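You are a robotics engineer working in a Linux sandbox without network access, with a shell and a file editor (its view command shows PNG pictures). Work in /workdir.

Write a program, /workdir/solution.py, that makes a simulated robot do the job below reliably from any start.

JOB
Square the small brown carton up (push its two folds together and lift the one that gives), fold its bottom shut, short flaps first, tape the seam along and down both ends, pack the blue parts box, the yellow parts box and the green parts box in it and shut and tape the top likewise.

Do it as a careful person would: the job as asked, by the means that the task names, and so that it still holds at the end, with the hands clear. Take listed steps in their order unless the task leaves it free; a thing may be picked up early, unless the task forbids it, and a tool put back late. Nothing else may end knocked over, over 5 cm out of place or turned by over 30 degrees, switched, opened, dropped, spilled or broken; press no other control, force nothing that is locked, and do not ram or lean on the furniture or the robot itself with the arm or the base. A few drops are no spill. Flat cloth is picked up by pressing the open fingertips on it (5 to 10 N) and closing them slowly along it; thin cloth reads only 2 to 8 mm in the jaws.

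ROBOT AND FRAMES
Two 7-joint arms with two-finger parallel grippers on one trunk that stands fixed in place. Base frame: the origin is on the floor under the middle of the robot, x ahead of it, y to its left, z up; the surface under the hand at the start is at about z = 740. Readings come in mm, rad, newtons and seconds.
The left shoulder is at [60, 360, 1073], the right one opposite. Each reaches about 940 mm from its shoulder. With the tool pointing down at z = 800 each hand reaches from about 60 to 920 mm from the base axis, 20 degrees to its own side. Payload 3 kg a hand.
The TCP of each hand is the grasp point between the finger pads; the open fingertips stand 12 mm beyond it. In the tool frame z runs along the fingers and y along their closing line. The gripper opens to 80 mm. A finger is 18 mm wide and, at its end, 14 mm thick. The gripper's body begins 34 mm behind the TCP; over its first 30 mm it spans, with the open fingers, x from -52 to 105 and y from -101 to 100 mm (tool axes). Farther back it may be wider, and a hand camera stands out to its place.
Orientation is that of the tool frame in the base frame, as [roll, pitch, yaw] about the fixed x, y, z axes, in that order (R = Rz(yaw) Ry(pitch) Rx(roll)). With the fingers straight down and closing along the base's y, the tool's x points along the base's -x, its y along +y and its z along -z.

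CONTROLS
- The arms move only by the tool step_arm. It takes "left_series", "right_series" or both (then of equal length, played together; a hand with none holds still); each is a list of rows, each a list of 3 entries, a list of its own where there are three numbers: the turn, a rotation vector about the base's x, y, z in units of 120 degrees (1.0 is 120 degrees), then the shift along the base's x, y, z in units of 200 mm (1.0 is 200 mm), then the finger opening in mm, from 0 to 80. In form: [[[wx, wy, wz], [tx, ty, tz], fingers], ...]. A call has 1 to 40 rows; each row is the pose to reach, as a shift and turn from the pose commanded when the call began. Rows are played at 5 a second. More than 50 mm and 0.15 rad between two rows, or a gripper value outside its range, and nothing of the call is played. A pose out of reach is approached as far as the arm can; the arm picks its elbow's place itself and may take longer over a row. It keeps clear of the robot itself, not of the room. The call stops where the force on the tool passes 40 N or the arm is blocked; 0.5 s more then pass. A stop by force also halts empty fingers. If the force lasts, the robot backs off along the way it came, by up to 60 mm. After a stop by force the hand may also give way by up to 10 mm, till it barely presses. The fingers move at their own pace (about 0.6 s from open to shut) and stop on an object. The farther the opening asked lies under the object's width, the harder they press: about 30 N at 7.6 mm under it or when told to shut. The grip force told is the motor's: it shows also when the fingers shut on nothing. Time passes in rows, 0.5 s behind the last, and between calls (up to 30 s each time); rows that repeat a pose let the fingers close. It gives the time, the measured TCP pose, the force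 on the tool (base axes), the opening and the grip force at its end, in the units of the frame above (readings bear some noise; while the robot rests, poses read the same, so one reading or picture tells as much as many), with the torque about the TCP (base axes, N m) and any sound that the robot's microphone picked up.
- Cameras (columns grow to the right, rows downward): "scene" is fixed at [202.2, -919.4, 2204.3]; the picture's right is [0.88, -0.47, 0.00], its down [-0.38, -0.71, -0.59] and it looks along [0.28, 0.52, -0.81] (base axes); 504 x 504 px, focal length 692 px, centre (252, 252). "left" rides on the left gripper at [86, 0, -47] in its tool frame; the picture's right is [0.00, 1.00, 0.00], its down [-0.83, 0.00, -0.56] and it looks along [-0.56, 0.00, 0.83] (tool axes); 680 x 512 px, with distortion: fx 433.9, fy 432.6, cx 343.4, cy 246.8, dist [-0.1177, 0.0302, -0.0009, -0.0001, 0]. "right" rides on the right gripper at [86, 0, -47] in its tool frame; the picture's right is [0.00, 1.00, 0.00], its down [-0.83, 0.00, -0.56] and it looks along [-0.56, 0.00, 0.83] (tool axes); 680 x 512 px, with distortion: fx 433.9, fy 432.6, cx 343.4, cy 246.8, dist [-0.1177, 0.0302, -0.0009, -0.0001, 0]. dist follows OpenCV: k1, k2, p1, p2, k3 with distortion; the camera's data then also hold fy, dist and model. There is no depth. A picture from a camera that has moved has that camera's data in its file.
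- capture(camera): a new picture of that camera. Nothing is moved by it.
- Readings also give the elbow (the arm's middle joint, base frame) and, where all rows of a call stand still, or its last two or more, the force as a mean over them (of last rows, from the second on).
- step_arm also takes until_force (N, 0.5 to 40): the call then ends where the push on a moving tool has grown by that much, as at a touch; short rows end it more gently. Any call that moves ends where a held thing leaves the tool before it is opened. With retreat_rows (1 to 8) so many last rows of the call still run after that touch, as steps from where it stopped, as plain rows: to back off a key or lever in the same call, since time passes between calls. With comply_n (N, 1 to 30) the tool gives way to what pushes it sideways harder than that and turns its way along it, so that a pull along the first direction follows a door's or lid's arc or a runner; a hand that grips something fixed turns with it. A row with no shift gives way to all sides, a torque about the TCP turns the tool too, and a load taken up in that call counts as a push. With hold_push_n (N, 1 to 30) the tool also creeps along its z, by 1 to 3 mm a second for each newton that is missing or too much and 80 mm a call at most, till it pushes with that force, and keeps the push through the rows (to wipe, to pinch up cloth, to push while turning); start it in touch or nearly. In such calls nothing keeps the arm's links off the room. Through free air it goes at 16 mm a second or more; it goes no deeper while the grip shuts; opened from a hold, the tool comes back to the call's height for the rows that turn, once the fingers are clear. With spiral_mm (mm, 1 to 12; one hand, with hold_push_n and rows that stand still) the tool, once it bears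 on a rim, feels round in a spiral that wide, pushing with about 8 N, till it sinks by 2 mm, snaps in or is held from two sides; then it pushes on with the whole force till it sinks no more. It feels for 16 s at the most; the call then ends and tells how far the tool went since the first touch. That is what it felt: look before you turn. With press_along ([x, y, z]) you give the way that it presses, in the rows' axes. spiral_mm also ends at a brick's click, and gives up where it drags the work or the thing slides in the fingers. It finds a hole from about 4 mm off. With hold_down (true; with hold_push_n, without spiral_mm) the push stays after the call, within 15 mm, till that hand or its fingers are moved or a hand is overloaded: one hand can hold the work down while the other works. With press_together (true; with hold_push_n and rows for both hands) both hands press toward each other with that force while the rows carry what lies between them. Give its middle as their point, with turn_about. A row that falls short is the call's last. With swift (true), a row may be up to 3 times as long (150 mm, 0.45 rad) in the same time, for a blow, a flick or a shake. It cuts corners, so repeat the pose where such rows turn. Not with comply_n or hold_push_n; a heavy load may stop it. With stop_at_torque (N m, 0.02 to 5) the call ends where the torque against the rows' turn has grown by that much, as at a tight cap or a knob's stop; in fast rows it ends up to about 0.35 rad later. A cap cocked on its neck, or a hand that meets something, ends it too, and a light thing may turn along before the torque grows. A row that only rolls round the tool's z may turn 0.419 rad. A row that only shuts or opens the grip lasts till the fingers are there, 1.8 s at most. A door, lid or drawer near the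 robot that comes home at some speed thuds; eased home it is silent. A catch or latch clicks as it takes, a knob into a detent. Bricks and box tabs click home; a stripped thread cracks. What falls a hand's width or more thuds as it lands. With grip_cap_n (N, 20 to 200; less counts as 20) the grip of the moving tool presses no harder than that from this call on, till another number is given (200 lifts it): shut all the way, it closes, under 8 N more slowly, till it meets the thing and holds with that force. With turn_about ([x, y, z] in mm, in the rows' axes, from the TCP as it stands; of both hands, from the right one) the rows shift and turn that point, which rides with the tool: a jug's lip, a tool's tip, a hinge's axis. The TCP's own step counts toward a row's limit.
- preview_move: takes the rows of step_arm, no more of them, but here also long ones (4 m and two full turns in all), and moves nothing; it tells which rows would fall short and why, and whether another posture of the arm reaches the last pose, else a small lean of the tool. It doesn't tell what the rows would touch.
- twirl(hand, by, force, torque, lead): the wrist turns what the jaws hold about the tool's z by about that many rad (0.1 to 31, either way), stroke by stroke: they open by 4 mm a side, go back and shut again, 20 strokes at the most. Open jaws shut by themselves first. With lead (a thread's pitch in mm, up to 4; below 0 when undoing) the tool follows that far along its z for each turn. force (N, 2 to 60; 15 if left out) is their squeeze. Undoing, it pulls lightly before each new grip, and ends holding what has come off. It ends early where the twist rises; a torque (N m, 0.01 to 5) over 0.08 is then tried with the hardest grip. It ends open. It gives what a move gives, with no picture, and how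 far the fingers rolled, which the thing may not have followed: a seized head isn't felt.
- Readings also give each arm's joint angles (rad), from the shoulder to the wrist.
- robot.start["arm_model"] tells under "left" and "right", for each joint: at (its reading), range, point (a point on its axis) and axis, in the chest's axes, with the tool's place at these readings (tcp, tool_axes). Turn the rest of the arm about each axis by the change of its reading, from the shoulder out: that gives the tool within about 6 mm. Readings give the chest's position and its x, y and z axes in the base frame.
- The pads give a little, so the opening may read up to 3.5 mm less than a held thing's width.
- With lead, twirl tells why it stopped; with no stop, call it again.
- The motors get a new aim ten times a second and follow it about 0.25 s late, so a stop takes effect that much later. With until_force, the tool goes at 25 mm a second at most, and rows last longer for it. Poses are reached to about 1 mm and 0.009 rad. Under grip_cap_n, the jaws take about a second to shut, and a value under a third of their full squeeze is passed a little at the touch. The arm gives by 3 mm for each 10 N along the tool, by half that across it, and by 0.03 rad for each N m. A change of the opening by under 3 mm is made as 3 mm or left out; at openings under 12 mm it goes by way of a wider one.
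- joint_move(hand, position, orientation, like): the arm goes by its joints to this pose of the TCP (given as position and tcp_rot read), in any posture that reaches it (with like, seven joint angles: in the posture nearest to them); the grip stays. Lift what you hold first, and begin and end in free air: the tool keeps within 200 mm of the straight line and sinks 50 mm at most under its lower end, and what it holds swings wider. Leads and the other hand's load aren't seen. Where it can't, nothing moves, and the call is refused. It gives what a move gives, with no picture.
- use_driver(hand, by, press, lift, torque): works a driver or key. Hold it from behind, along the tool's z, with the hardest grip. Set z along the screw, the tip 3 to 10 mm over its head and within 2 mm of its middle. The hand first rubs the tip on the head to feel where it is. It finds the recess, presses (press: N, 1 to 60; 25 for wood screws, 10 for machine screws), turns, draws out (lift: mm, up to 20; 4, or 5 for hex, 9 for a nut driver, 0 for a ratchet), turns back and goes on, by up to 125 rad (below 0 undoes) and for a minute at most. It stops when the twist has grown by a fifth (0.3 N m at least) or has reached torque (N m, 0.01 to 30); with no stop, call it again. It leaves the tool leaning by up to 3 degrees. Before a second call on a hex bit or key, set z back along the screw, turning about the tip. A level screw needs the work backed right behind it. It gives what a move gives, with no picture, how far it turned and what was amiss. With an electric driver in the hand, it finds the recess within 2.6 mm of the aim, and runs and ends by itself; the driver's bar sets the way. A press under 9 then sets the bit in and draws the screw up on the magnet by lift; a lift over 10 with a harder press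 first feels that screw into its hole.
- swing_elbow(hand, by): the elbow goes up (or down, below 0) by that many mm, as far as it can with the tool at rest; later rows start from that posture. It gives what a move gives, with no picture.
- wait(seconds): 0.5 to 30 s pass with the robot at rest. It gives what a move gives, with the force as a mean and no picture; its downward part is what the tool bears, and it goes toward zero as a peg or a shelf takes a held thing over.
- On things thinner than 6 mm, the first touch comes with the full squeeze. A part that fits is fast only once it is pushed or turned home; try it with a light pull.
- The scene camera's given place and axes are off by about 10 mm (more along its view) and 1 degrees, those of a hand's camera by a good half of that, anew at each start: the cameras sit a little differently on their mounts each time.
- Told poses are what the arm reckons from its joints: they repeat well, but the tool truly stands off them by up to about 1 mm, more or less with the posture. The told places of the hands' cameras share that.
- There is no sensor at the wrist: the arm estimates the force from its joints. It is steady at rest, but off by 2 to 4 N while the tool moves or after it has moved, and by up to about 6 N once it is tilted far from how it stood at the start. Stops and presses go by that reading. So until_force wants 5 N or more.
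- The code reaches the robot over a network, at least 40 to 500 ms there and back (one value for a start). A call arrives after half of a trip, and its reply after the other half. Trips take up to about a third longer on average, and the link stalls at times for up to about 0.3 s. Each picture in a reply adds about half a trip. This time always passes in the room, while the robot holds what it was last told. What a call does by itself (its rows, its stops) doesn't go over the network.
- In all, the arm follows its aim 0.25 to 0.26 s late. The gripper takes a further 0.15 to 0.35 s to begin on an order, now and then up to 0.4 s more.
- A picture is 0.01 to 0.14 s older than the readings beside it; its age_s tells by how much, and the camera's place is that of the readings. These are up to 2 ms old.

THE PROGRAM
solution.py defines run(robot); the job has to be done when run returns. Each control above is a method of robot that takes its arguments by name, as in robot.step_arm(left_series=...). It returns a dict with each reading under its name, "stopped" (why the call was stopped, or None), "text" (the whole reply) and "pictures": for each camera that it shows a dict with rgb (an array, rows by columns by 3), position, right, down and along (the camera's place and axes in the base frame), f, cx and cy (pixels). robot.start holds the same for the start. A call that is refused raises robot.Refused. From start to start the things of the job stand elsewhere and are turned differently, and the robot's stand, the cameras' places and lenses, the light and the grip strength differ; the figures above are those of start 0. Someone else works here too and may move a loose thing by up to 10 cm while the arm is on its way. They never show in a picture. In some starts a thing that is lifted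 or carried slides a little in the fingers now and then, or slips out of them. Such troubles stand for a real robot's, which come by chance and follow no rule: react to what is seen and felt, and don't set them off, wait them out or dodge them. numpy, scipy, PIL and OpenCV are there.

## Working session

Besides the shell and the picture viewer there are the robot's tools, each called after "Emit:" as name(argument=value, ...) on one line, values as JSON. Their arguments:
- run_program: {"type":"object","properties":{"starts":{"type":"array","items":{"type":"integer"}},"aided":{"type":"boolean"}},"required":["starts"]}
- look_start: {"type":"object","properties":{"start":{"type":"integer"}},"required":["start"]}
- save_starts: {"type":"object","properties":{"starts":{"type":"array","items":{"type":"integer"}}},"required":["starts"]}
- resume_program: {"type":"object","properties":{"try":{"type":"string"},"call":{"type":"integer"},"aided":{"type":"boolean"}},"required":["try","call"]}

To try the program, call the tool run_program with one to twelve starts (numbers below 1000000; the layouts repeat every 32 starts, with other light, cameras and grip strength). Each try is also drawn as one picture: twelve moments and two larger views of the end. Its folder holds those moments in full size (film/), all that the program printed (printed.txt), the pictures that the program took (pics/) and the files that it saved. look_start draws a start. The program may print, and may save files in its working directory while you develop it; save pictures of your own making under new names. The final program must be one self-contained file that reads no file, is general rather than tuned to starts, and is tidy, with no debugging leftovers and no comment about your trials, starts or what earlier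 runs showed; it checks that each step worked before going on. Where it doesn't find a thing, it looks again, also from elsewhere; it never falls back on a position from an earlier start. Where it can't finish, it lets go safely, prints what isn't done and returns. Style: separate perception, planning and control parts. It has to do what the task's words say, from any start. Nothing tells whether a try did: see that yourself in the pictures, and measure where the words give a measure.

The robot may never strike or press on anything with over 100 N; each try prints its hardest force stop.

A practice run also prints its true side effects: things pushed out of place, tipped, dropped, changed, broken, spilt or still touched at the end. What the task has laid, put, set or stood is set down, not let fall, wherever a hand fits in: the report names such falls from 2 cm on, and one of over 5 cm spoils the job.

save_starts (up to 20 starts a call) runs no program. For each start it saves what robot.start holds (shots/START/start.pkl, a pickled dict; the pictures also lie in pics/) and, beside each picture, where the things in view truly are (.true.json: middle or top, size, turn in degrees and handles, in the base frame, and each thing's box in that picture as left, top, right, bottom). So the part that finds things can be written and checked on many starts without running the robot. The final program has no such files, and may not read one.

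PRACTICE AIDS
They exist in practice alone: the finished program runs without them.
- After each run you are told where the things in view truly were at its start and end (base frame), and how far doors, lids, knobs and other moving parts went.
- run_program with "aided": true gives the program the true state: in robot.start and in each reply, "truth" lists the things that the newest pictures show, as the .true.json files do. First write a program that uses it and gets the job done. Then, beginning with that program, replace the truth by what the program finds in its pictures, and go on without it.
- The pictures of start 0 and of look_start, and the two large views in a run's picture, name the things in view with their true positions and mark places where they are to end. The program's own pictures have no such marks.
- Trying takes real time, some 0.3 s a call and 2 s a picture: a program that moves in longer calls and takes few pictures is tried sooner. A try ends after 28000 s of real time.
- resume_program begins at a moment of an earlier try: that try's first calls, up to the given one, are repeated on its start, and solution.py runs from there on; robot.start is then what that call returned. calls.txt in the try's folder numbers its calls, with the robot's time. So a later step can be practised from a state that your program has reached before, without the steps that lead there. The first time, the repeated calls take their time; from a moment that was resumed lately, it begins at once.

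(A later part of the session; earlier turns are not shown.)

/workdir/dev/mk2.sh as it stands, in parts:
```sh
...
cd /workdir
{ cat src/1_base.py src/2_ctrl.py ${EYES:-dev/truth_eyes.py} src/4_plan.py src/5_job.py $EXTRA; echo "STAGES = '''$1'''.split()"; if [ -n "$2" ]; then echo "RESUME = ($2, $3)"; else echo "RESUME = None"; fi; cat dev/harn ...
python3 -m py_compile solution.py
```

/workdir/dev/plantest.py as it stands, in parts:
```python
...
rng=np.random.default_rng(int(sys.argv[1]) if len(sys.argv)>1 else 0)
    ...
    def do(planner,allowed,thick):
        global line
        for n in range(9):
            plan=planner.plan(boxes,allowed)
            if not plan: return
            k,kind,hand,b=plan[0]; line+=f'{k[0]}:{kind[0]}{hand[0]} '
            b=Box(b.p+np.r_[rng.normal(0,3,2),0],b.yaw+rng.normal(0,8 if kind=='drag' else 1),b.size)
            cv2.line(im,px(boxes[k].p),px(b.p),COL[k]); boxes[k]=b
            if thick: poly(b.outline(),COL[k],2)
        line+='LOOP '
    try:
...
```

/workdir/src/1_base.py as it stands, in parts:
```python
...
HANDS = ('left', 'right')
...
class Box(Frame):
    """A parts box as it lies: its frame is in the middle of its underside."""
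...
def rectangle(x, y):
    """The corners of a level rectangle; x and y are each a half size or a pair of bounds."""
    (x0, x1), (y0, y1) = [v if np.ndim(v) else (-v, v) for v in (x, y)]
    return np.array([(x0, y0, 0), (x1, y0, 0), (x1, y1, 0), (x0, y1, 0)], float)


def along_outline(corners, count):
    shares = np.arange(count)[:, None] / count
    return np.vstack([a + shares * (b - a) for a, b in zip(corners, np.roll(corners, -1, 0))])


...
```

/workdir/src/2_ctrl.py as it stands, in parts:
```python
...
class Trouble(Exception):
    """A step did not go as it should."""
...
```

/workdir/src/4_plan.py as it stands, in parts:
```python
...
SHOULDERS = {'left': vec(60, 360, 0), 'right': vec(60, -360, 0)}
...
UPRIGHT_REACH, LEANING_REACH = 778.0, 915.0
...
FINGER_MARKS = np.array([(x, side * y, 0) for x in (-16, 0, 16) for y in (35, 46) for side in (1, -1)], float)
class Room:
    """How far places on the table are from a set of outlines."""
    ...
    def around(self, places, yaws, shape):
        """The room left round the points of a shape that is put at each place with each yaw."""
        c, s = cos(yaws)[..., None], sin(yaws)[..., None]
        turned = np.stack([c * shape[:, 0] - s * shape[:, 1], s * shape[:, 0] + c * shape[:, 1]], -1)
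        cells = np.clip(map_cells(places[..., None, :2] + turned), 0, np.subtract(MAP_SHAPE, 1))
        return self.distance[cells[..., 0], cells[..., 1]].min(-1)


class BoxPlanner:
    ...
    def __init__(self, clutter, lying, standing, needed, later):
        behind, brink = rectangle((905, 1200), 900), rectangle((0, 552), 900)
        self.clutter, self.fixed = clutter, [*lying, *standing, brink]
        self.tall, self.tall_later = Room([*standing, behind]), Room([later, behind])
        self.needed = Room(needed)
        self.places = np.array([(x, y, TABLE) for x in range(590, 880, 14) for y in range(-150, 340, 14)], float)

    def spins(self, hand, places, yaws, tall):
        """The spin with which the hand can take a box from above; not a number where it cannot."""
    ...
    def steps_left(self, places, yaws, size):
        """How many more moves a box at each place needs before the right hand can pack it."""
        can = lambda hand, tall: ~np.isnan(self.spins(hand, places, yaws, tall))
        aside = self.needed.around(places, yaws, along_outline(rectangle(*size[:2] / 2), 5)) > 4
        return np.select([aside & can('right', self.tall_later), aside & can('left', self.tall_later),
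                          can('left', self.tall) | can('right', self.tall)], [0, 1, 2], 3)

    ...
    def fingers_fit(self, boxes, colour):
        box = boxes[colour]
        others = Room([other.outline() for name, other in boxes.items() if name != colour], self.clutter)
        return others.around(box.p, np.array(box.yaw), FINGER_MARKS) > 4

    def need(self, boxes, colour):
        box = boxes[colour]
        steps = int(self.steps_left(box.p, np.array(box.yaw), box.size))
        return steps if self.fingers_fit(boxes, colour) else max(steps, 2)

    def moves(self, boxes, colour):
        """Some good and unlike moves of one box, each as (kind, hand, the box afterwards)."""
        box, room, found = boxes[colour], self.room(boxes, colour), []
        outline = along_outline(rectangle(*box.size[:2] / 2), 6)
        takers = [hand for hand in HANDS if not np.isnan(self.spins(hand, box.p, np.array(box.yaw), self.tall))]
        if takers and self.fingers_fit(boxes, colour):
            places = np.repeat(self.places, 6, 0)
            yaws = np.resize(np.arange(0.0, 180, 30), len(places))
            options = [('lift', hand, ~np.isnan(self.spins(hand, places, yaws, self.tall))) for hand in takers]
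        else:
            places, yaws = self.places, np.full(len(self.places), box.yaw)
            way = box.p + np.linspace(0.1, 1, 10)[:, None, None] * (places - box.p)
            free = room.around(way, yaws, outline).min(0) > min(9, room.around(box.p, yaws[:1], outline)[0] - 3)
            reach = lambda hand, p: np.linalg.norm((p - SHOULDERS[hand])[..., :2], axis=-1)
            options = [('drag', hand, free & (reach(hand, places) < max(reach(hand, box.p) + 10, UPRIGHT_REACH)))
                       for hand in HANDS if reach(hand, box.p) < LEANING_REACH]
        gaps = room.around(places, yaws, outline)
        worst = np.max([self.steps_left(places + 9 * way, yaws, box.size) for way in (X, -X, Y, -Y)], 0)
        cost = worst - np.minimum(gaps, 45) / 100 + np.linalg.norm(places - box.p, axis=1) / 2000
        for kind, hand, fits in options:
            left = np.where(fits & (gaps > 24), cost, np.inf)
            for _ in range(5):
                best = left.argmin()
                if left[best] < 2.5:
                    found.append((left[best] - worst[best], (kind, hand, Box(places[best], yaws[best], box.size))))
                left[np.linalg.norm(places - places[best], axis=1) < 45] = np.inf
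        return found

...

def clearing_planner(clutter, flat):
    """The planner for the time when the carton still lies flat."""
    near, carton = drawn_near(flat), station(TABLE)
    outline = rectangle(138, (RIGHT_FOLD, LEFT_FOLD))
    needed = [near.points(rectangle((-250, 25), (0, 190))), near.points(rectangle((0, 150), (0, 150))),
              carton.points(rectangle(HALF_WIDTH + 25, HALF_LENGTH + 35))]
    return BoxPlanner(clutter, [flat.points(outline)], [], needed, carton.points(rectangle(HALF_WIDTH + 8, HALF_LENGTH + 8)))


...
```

View /tmp/m.png

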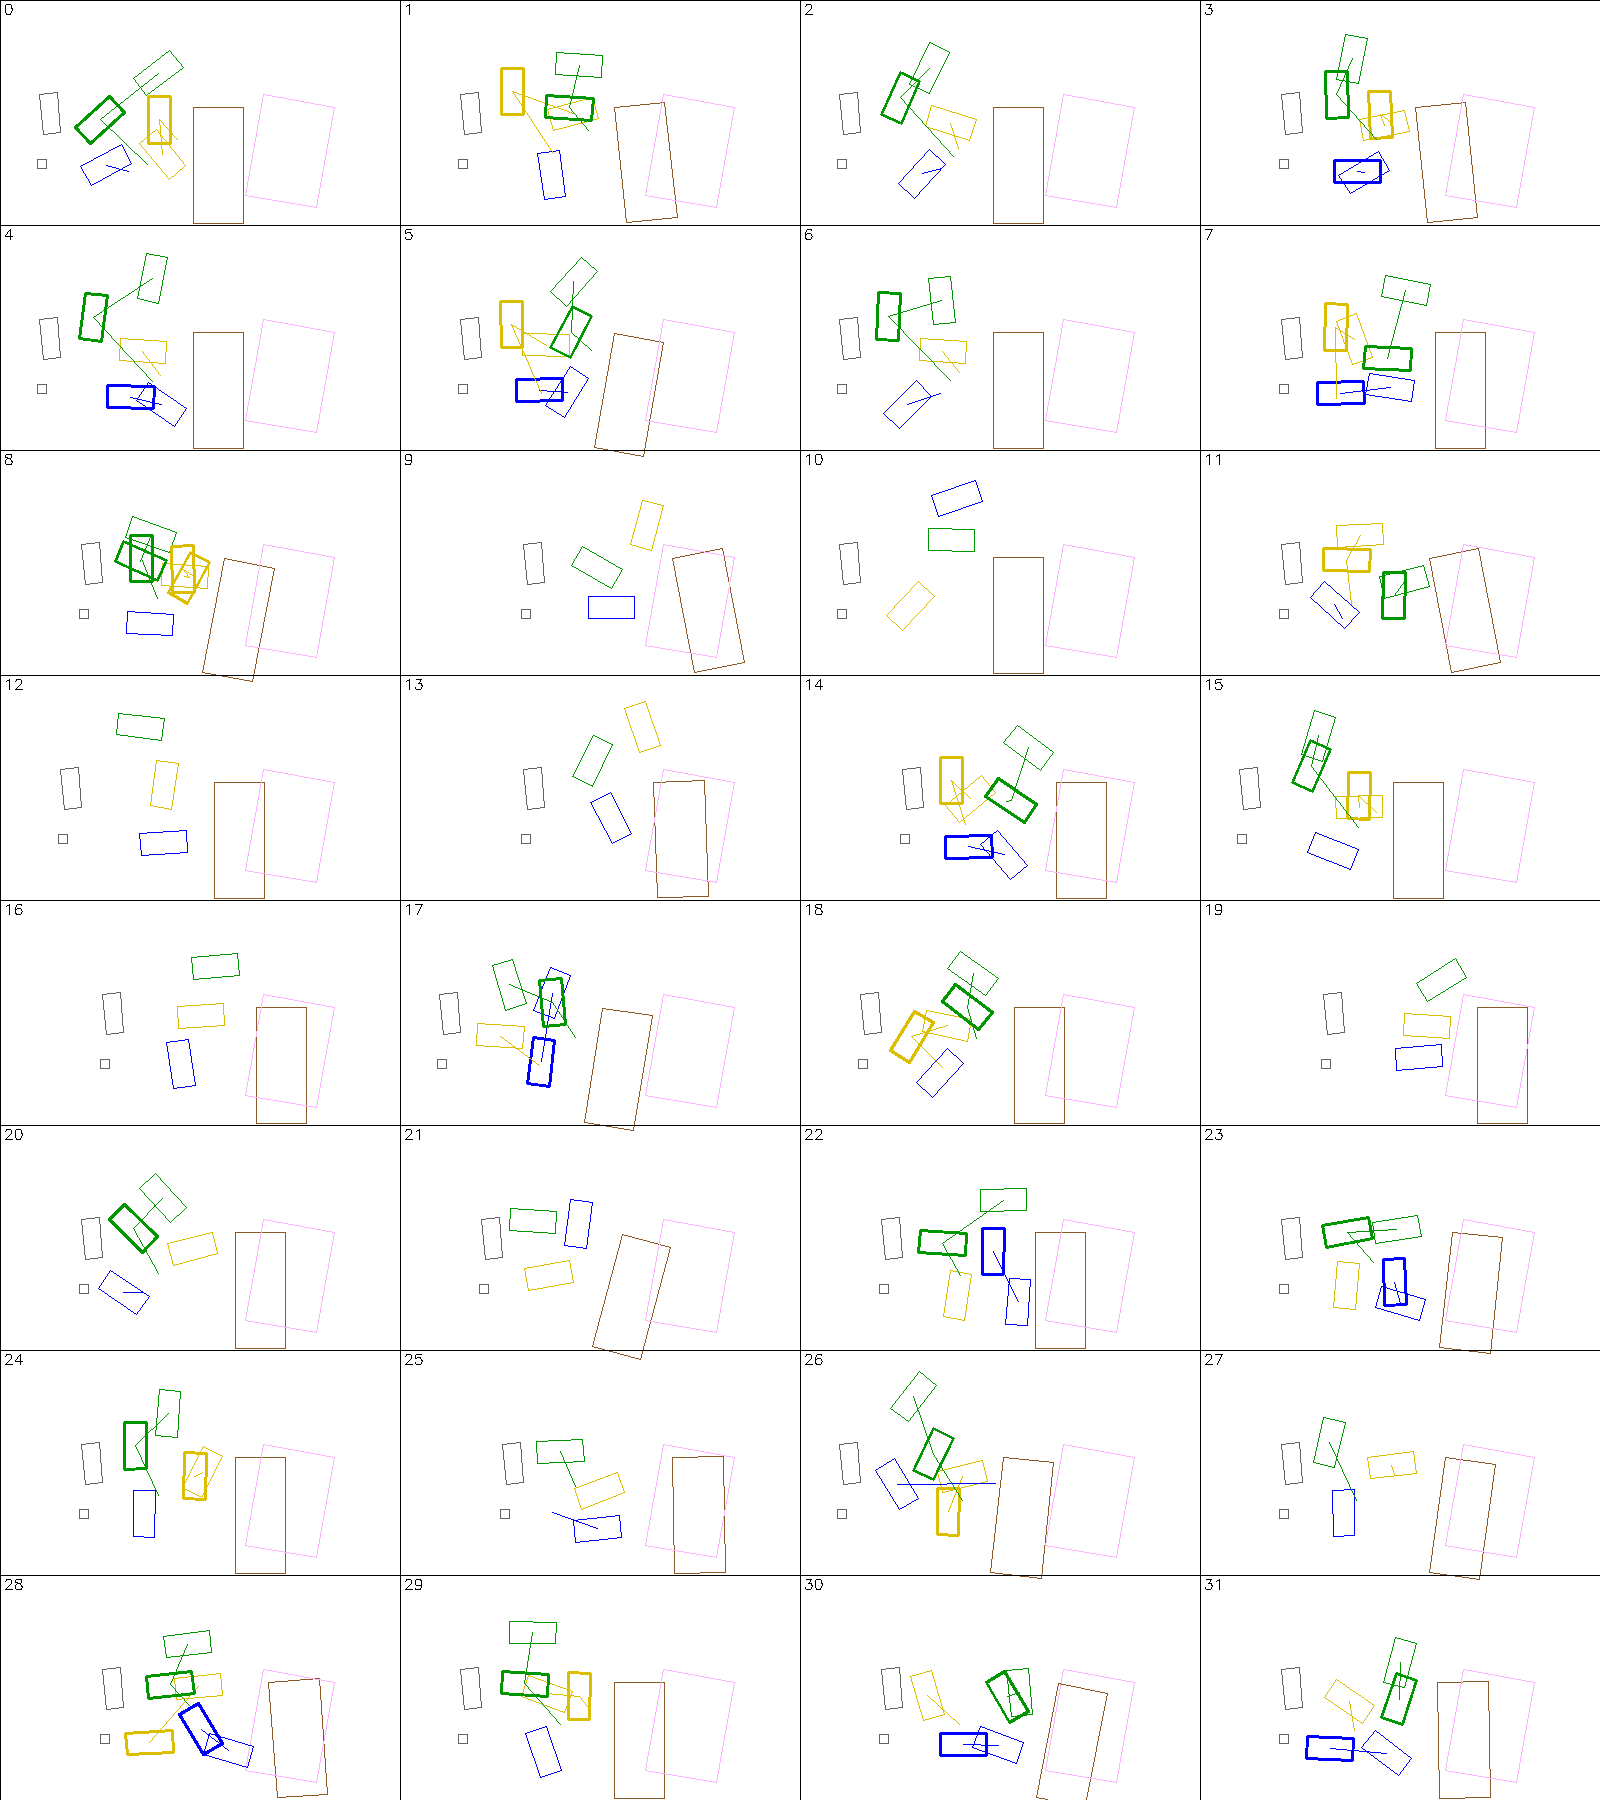

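```bash
cd /workdir; python3 - <<'E'
s=open('src/4_plan.py').read()
a=s.index("    def moves(self, boxes, colour):"); b=s.index("def clearing_planner")
s=s[:a]+'''    def prospects(self, yaw, size):
        """For a box with this yaw at each of the places: the steps left, and the hands that can put it there."""
        key = round(yaw), size[1]
        if key not in self.known:
            yaws = np.full(len(self.places), yaw)
            shifted = [self.places + 8 * way for way in (X, -X, Y, -Y)]
            self.known[key] = (np.max([self.steps_left(places, yaws, size) for places in shifted], 0),
                               {hand: ~np.isnan(self.spins(hand, self.places, yaws, self.tall)) for hand in HANDS})
        return self.known[key]

    def some_move(self, boxes, colour, liking):
        """The best move of one box, as (cost, kind, hand, the box afterwards), given a liking for one direction."""
        box, room, places = boxes[colour], self.room(boxes, colour), self.places
        outline = along_outline(rectangle(*box.size[:2] / 2), 6)
        reach = lambda hand, p: np.linalg.norm((p - SHOULDERS[hand])[..., :2], axis=-1)
        takers = [hand for hand in HANDS if not np.isnan(self.spins(hand, box.p, np.array(box.yaw), self.tall))]
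        if takers and self.fingers_fit(boxes, colour):
            options = [('lift', hand, yaw, self.prospects(yaw, box.size)[1][hand])
                       for hand in takers for yaw in np.arange(0.0, 180, 30)]
        else:
            way = box.p + np.linspace(0.1, 1, 8)[:, None, None] * (places - box.p)
            squeeze = min(9, room.around(box.p, np.array(box.yaw), outline) - 3)
            free = room.around(way, np.array(box.yaw), outline).min(0) > max(squeeze, 1)
            options = [('drag', hand, box.yaw, free & (reach(hand, places) < max(reach(hand, box.p), UPRIGHT_REACH)))
                       for hand in HANDS if reach(hand, box.p) < LEANING_REACH]
        found = []
        for kind, hand, yaw, fits in options:
            gaps = room.around(places, np.array(yaw), outline)
            cost = np.where(fits & (gaps > 23), 1.5 - np.minimum(gaps, 45) / 90, np.inf)
            rank = cost + self.prospects(yaw, box.size)[0] + (places - box.p) @ liking
            best = rank.argmin()
            found.append((rank[best], (cost[best], kind, hand, Box(places[best], yaw, box.size))))
        rank, move = min(found, key=lambda entry: entry[0], default=(np.inf, None))
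        return move if np.isfinite(rank) else None

    def plan(self, boxes, allowed):
        """Moves, as (colour, kind, hand, box), after which no box needs more steps than it is allowed."""
        dice, best, least = np.random.default_rng(0), None, 12.0
        for attempt in range(400):
            state, moves, spent = dict(boxes), [], 0.0
            for _ in range(12):
                needs = {colour: self.need(state, colour) for colour in state}
                over = [colour for colour, most in allowed.items() if needs[colour] > most]
                if not over and spent + 0.4 * sum(needs.values()) < least:
                    best, least = moves, spent + 0.4 * sum(needs.values())
                if not over or spent + len(over) > least:
                    break
                colour = dice.choice(over if dice.random() < 0.65 else list(state))
                move = self.some_move(state, colour, np.append(dice.normal(0, 1 / 300, 2), 0))
                if move:
                    state[colour], spent = move[3], spent + move[0]
                    moves.append((colour, *move[1:]))
            if best is not None and attempt >= 20 * len(best):
                return best
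        raise Trouble('there is no way to get the parts boxes within reach')


'''+s[b:]
s=s.replace("        self.needed = Room(needed)\n","        self.needed, self.known = Room(needed), {}\n").replace("range(590, 880, 14) for y in range(-150, 340, 14)","range(584, 880, 12) for y in range(-150, 340, 12)")
open('src/4_plan.py','w').write(s)
s=open('dev/plantest.py').read()
a=s.index("        for n in range(9):"); b=s.index("        line+='LOOP '")
s=s[:a]+'''        for n in range(4):
            plan=planner.plan(boxes,allowed)
            if not plan: return
            for k,kind,hand,b in plan:
                line+=f'{k[0]}:{kind[0]}{hand[0]} '
                b=Box(b.p+np.r_[rng.normal(0,2,2),0],b.yaw+rng.normal(0,5 if kind=='drag' else 1),b.size)
                cv2.line(im,px(boxes[k].p),px(b.p),COL[k]); boxes[k]=b
                if thick: poly(b.outline(),COL[k],2)
            line+='. '
'''+s[b:]
open('dev/plantest.py','w').write(s)
E
python3 dev/plantest.py
```

```text
 0 y:ll g:dl . | b:ll . / y:ll . / g:ll . /  2.7s
 1 y:ll g:dl . | / y:ll . / g:ll . /  2.3s
 2 g:dl . | b:ll . / y:ll . / g:ll . /  1.7s
 3 b:ll y:ll g:dl . | / y:ll . / g:ll . /  3.3s
 4 b:ll g:dl . | / y:ll . / g:ll . /  2.0s
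 5 y:ll b:ll g:dl . | / y:ll . / g:ll . /  3.3s
 6 g:dl . | b:ll . / y:ll . / g:ll . /  1.7s
 7 b:ll y:ll g:dl . | / / g:ll . /  3.4s
 8 y:ll g:dl . | / y:ll . / g:ll . /  2.5s
 9 y:dr g:ll b:ll y:lr . | / y:ll . / /  7.1s
10 g:dl g:ll b:dl . | b:ll . / y:ll . / g:ll . /  4.3s
11 g:ll y:dl . | b:ll . / y:ll . / /  2.2s
12 b:ll y:ll g:dl . | / y:ll . / g:ll . /  3.5s
13 FAIL 62.4s
14 y:ll g:dl b:ll . | / / /  2.6s
15 y:ll g:dl . | / y:ll . / g:ll . /  1.9s
16 y:dl y:ll g:dl . | / / g:ll . /  3.8s
17 b:dl g:dl . | / y:ll . / g:ll . /  2.0s
18 y:ll g:dl . | / y:ll . / g:ll . /  2.6s
19 b:dl g:dl g:dl b:ll y:lr g:dr b:ll g:lr . b:dl . | / y:ll . / /  20.2s
20 g:dl . | b:ll . / / g:ll . /  1.2s
21 y:ll b:dl g:dl . | b:ll . / / g:ll . /  4.7s
22 g:dl b:ll . | / / g:ll . /  1.7s
23 g:dl b:ll . | b:ll . / / /  2.1s
24 y:ll g:dl . | / / g:ll . /  1.8s
25 | b:ll . / / g:ll . /  0.8s
26 y:ll g:dl . | b:ll . / / g:ll . /  2.0s
27 | / y:ll . / g:ll . /  0.8s
28 b:ll y:dl g:dl . | / y:ll . / g:ll . /  5.1s
29 y:ll g:dl . | / y:ll . / g:ll . /  3.0s
30 b:ll g:lr . | / y:ll . / /  1.8s
31 b:ll g:dl . | / y:ll . / /  1.9s
```

```bash
cd /workdir; python3 - <<'E'
s=open('src/4_plan.py').read()
s=s.replace("""            cost = np.where(fits & (gaps > 23), 1.5 - np.minimum(gaps, 45) / 90, np.inf)
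            rank = cost + self.prospects(yaw, box.size)[0] + (places - box.p) @ liking
""","""            cost = np.where(fits & (gaps > 11), np.interp(gaps, [11, 25, 45], [1.9, 1.25, 1]), np.inf)
            cramped = room.around(places, np.array(yaw), FINGER_MARKS) < 8
            rank = cost + self.prospects(yaw, box.size)[0] + cramped + (places - box.p) @ liking
""")
s=s.replace("None, 12.0","None, 14.0")
open('src/4_plan.py','w').write(s)
E
python3 dev/plantest.py 1 | awk '{print}' | sed -n '9,22p;29,31p'
```

```text
 8 g:dl y:ll g:dl . | / y:ll . / g:ll . /  4.3s
 9 g:ll y:dr . | b:ll . / y:ll . / /  3.1s
10 y:ll g:dl b:dl . | b:ll . / y:ll . / /  4.1s
11 g:ll y:dl . | b:ll . / y:ll . / /  2.6s
12 g:dl b:ll . | / y:ll . / g:ll . /  2.5s
13 b:ll g:dl y:dr g:ll y:dl . | / y:ll . / /  10.4s
14 b:ll g:dl g:ll . | / y:ll . / /  3.7s
15 y:ll g:dl . | / y:ll . / g:ll . /  2.2s
16 y:dl g:dl g:lr . | / y:ll . / /  4.5s
17 b:dl g:dl . | / y:ll . / g:ll . /  2.1s
18 y:ll g:dl . | / y:ll . / g:ll . /  3.0s
19 y:dl g:dl g:lr b:ll . g:dl . | b:ll . / y:ll . / /  9.3s
20 g:dl . | b:ll . / / g:ll . /  1.4s
21 y:ll b:dl g:dl . | b:ll . / / g:ll . /  3.6s
28 y:dl g:dl b:ll . | y:ll b:ll . / / /  4.5s
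29 y:ll g:dl . | / y:ll . / g:ll . /  3.0s
30 b:ll g:lr . | / y:ll . / /  1.9s
```

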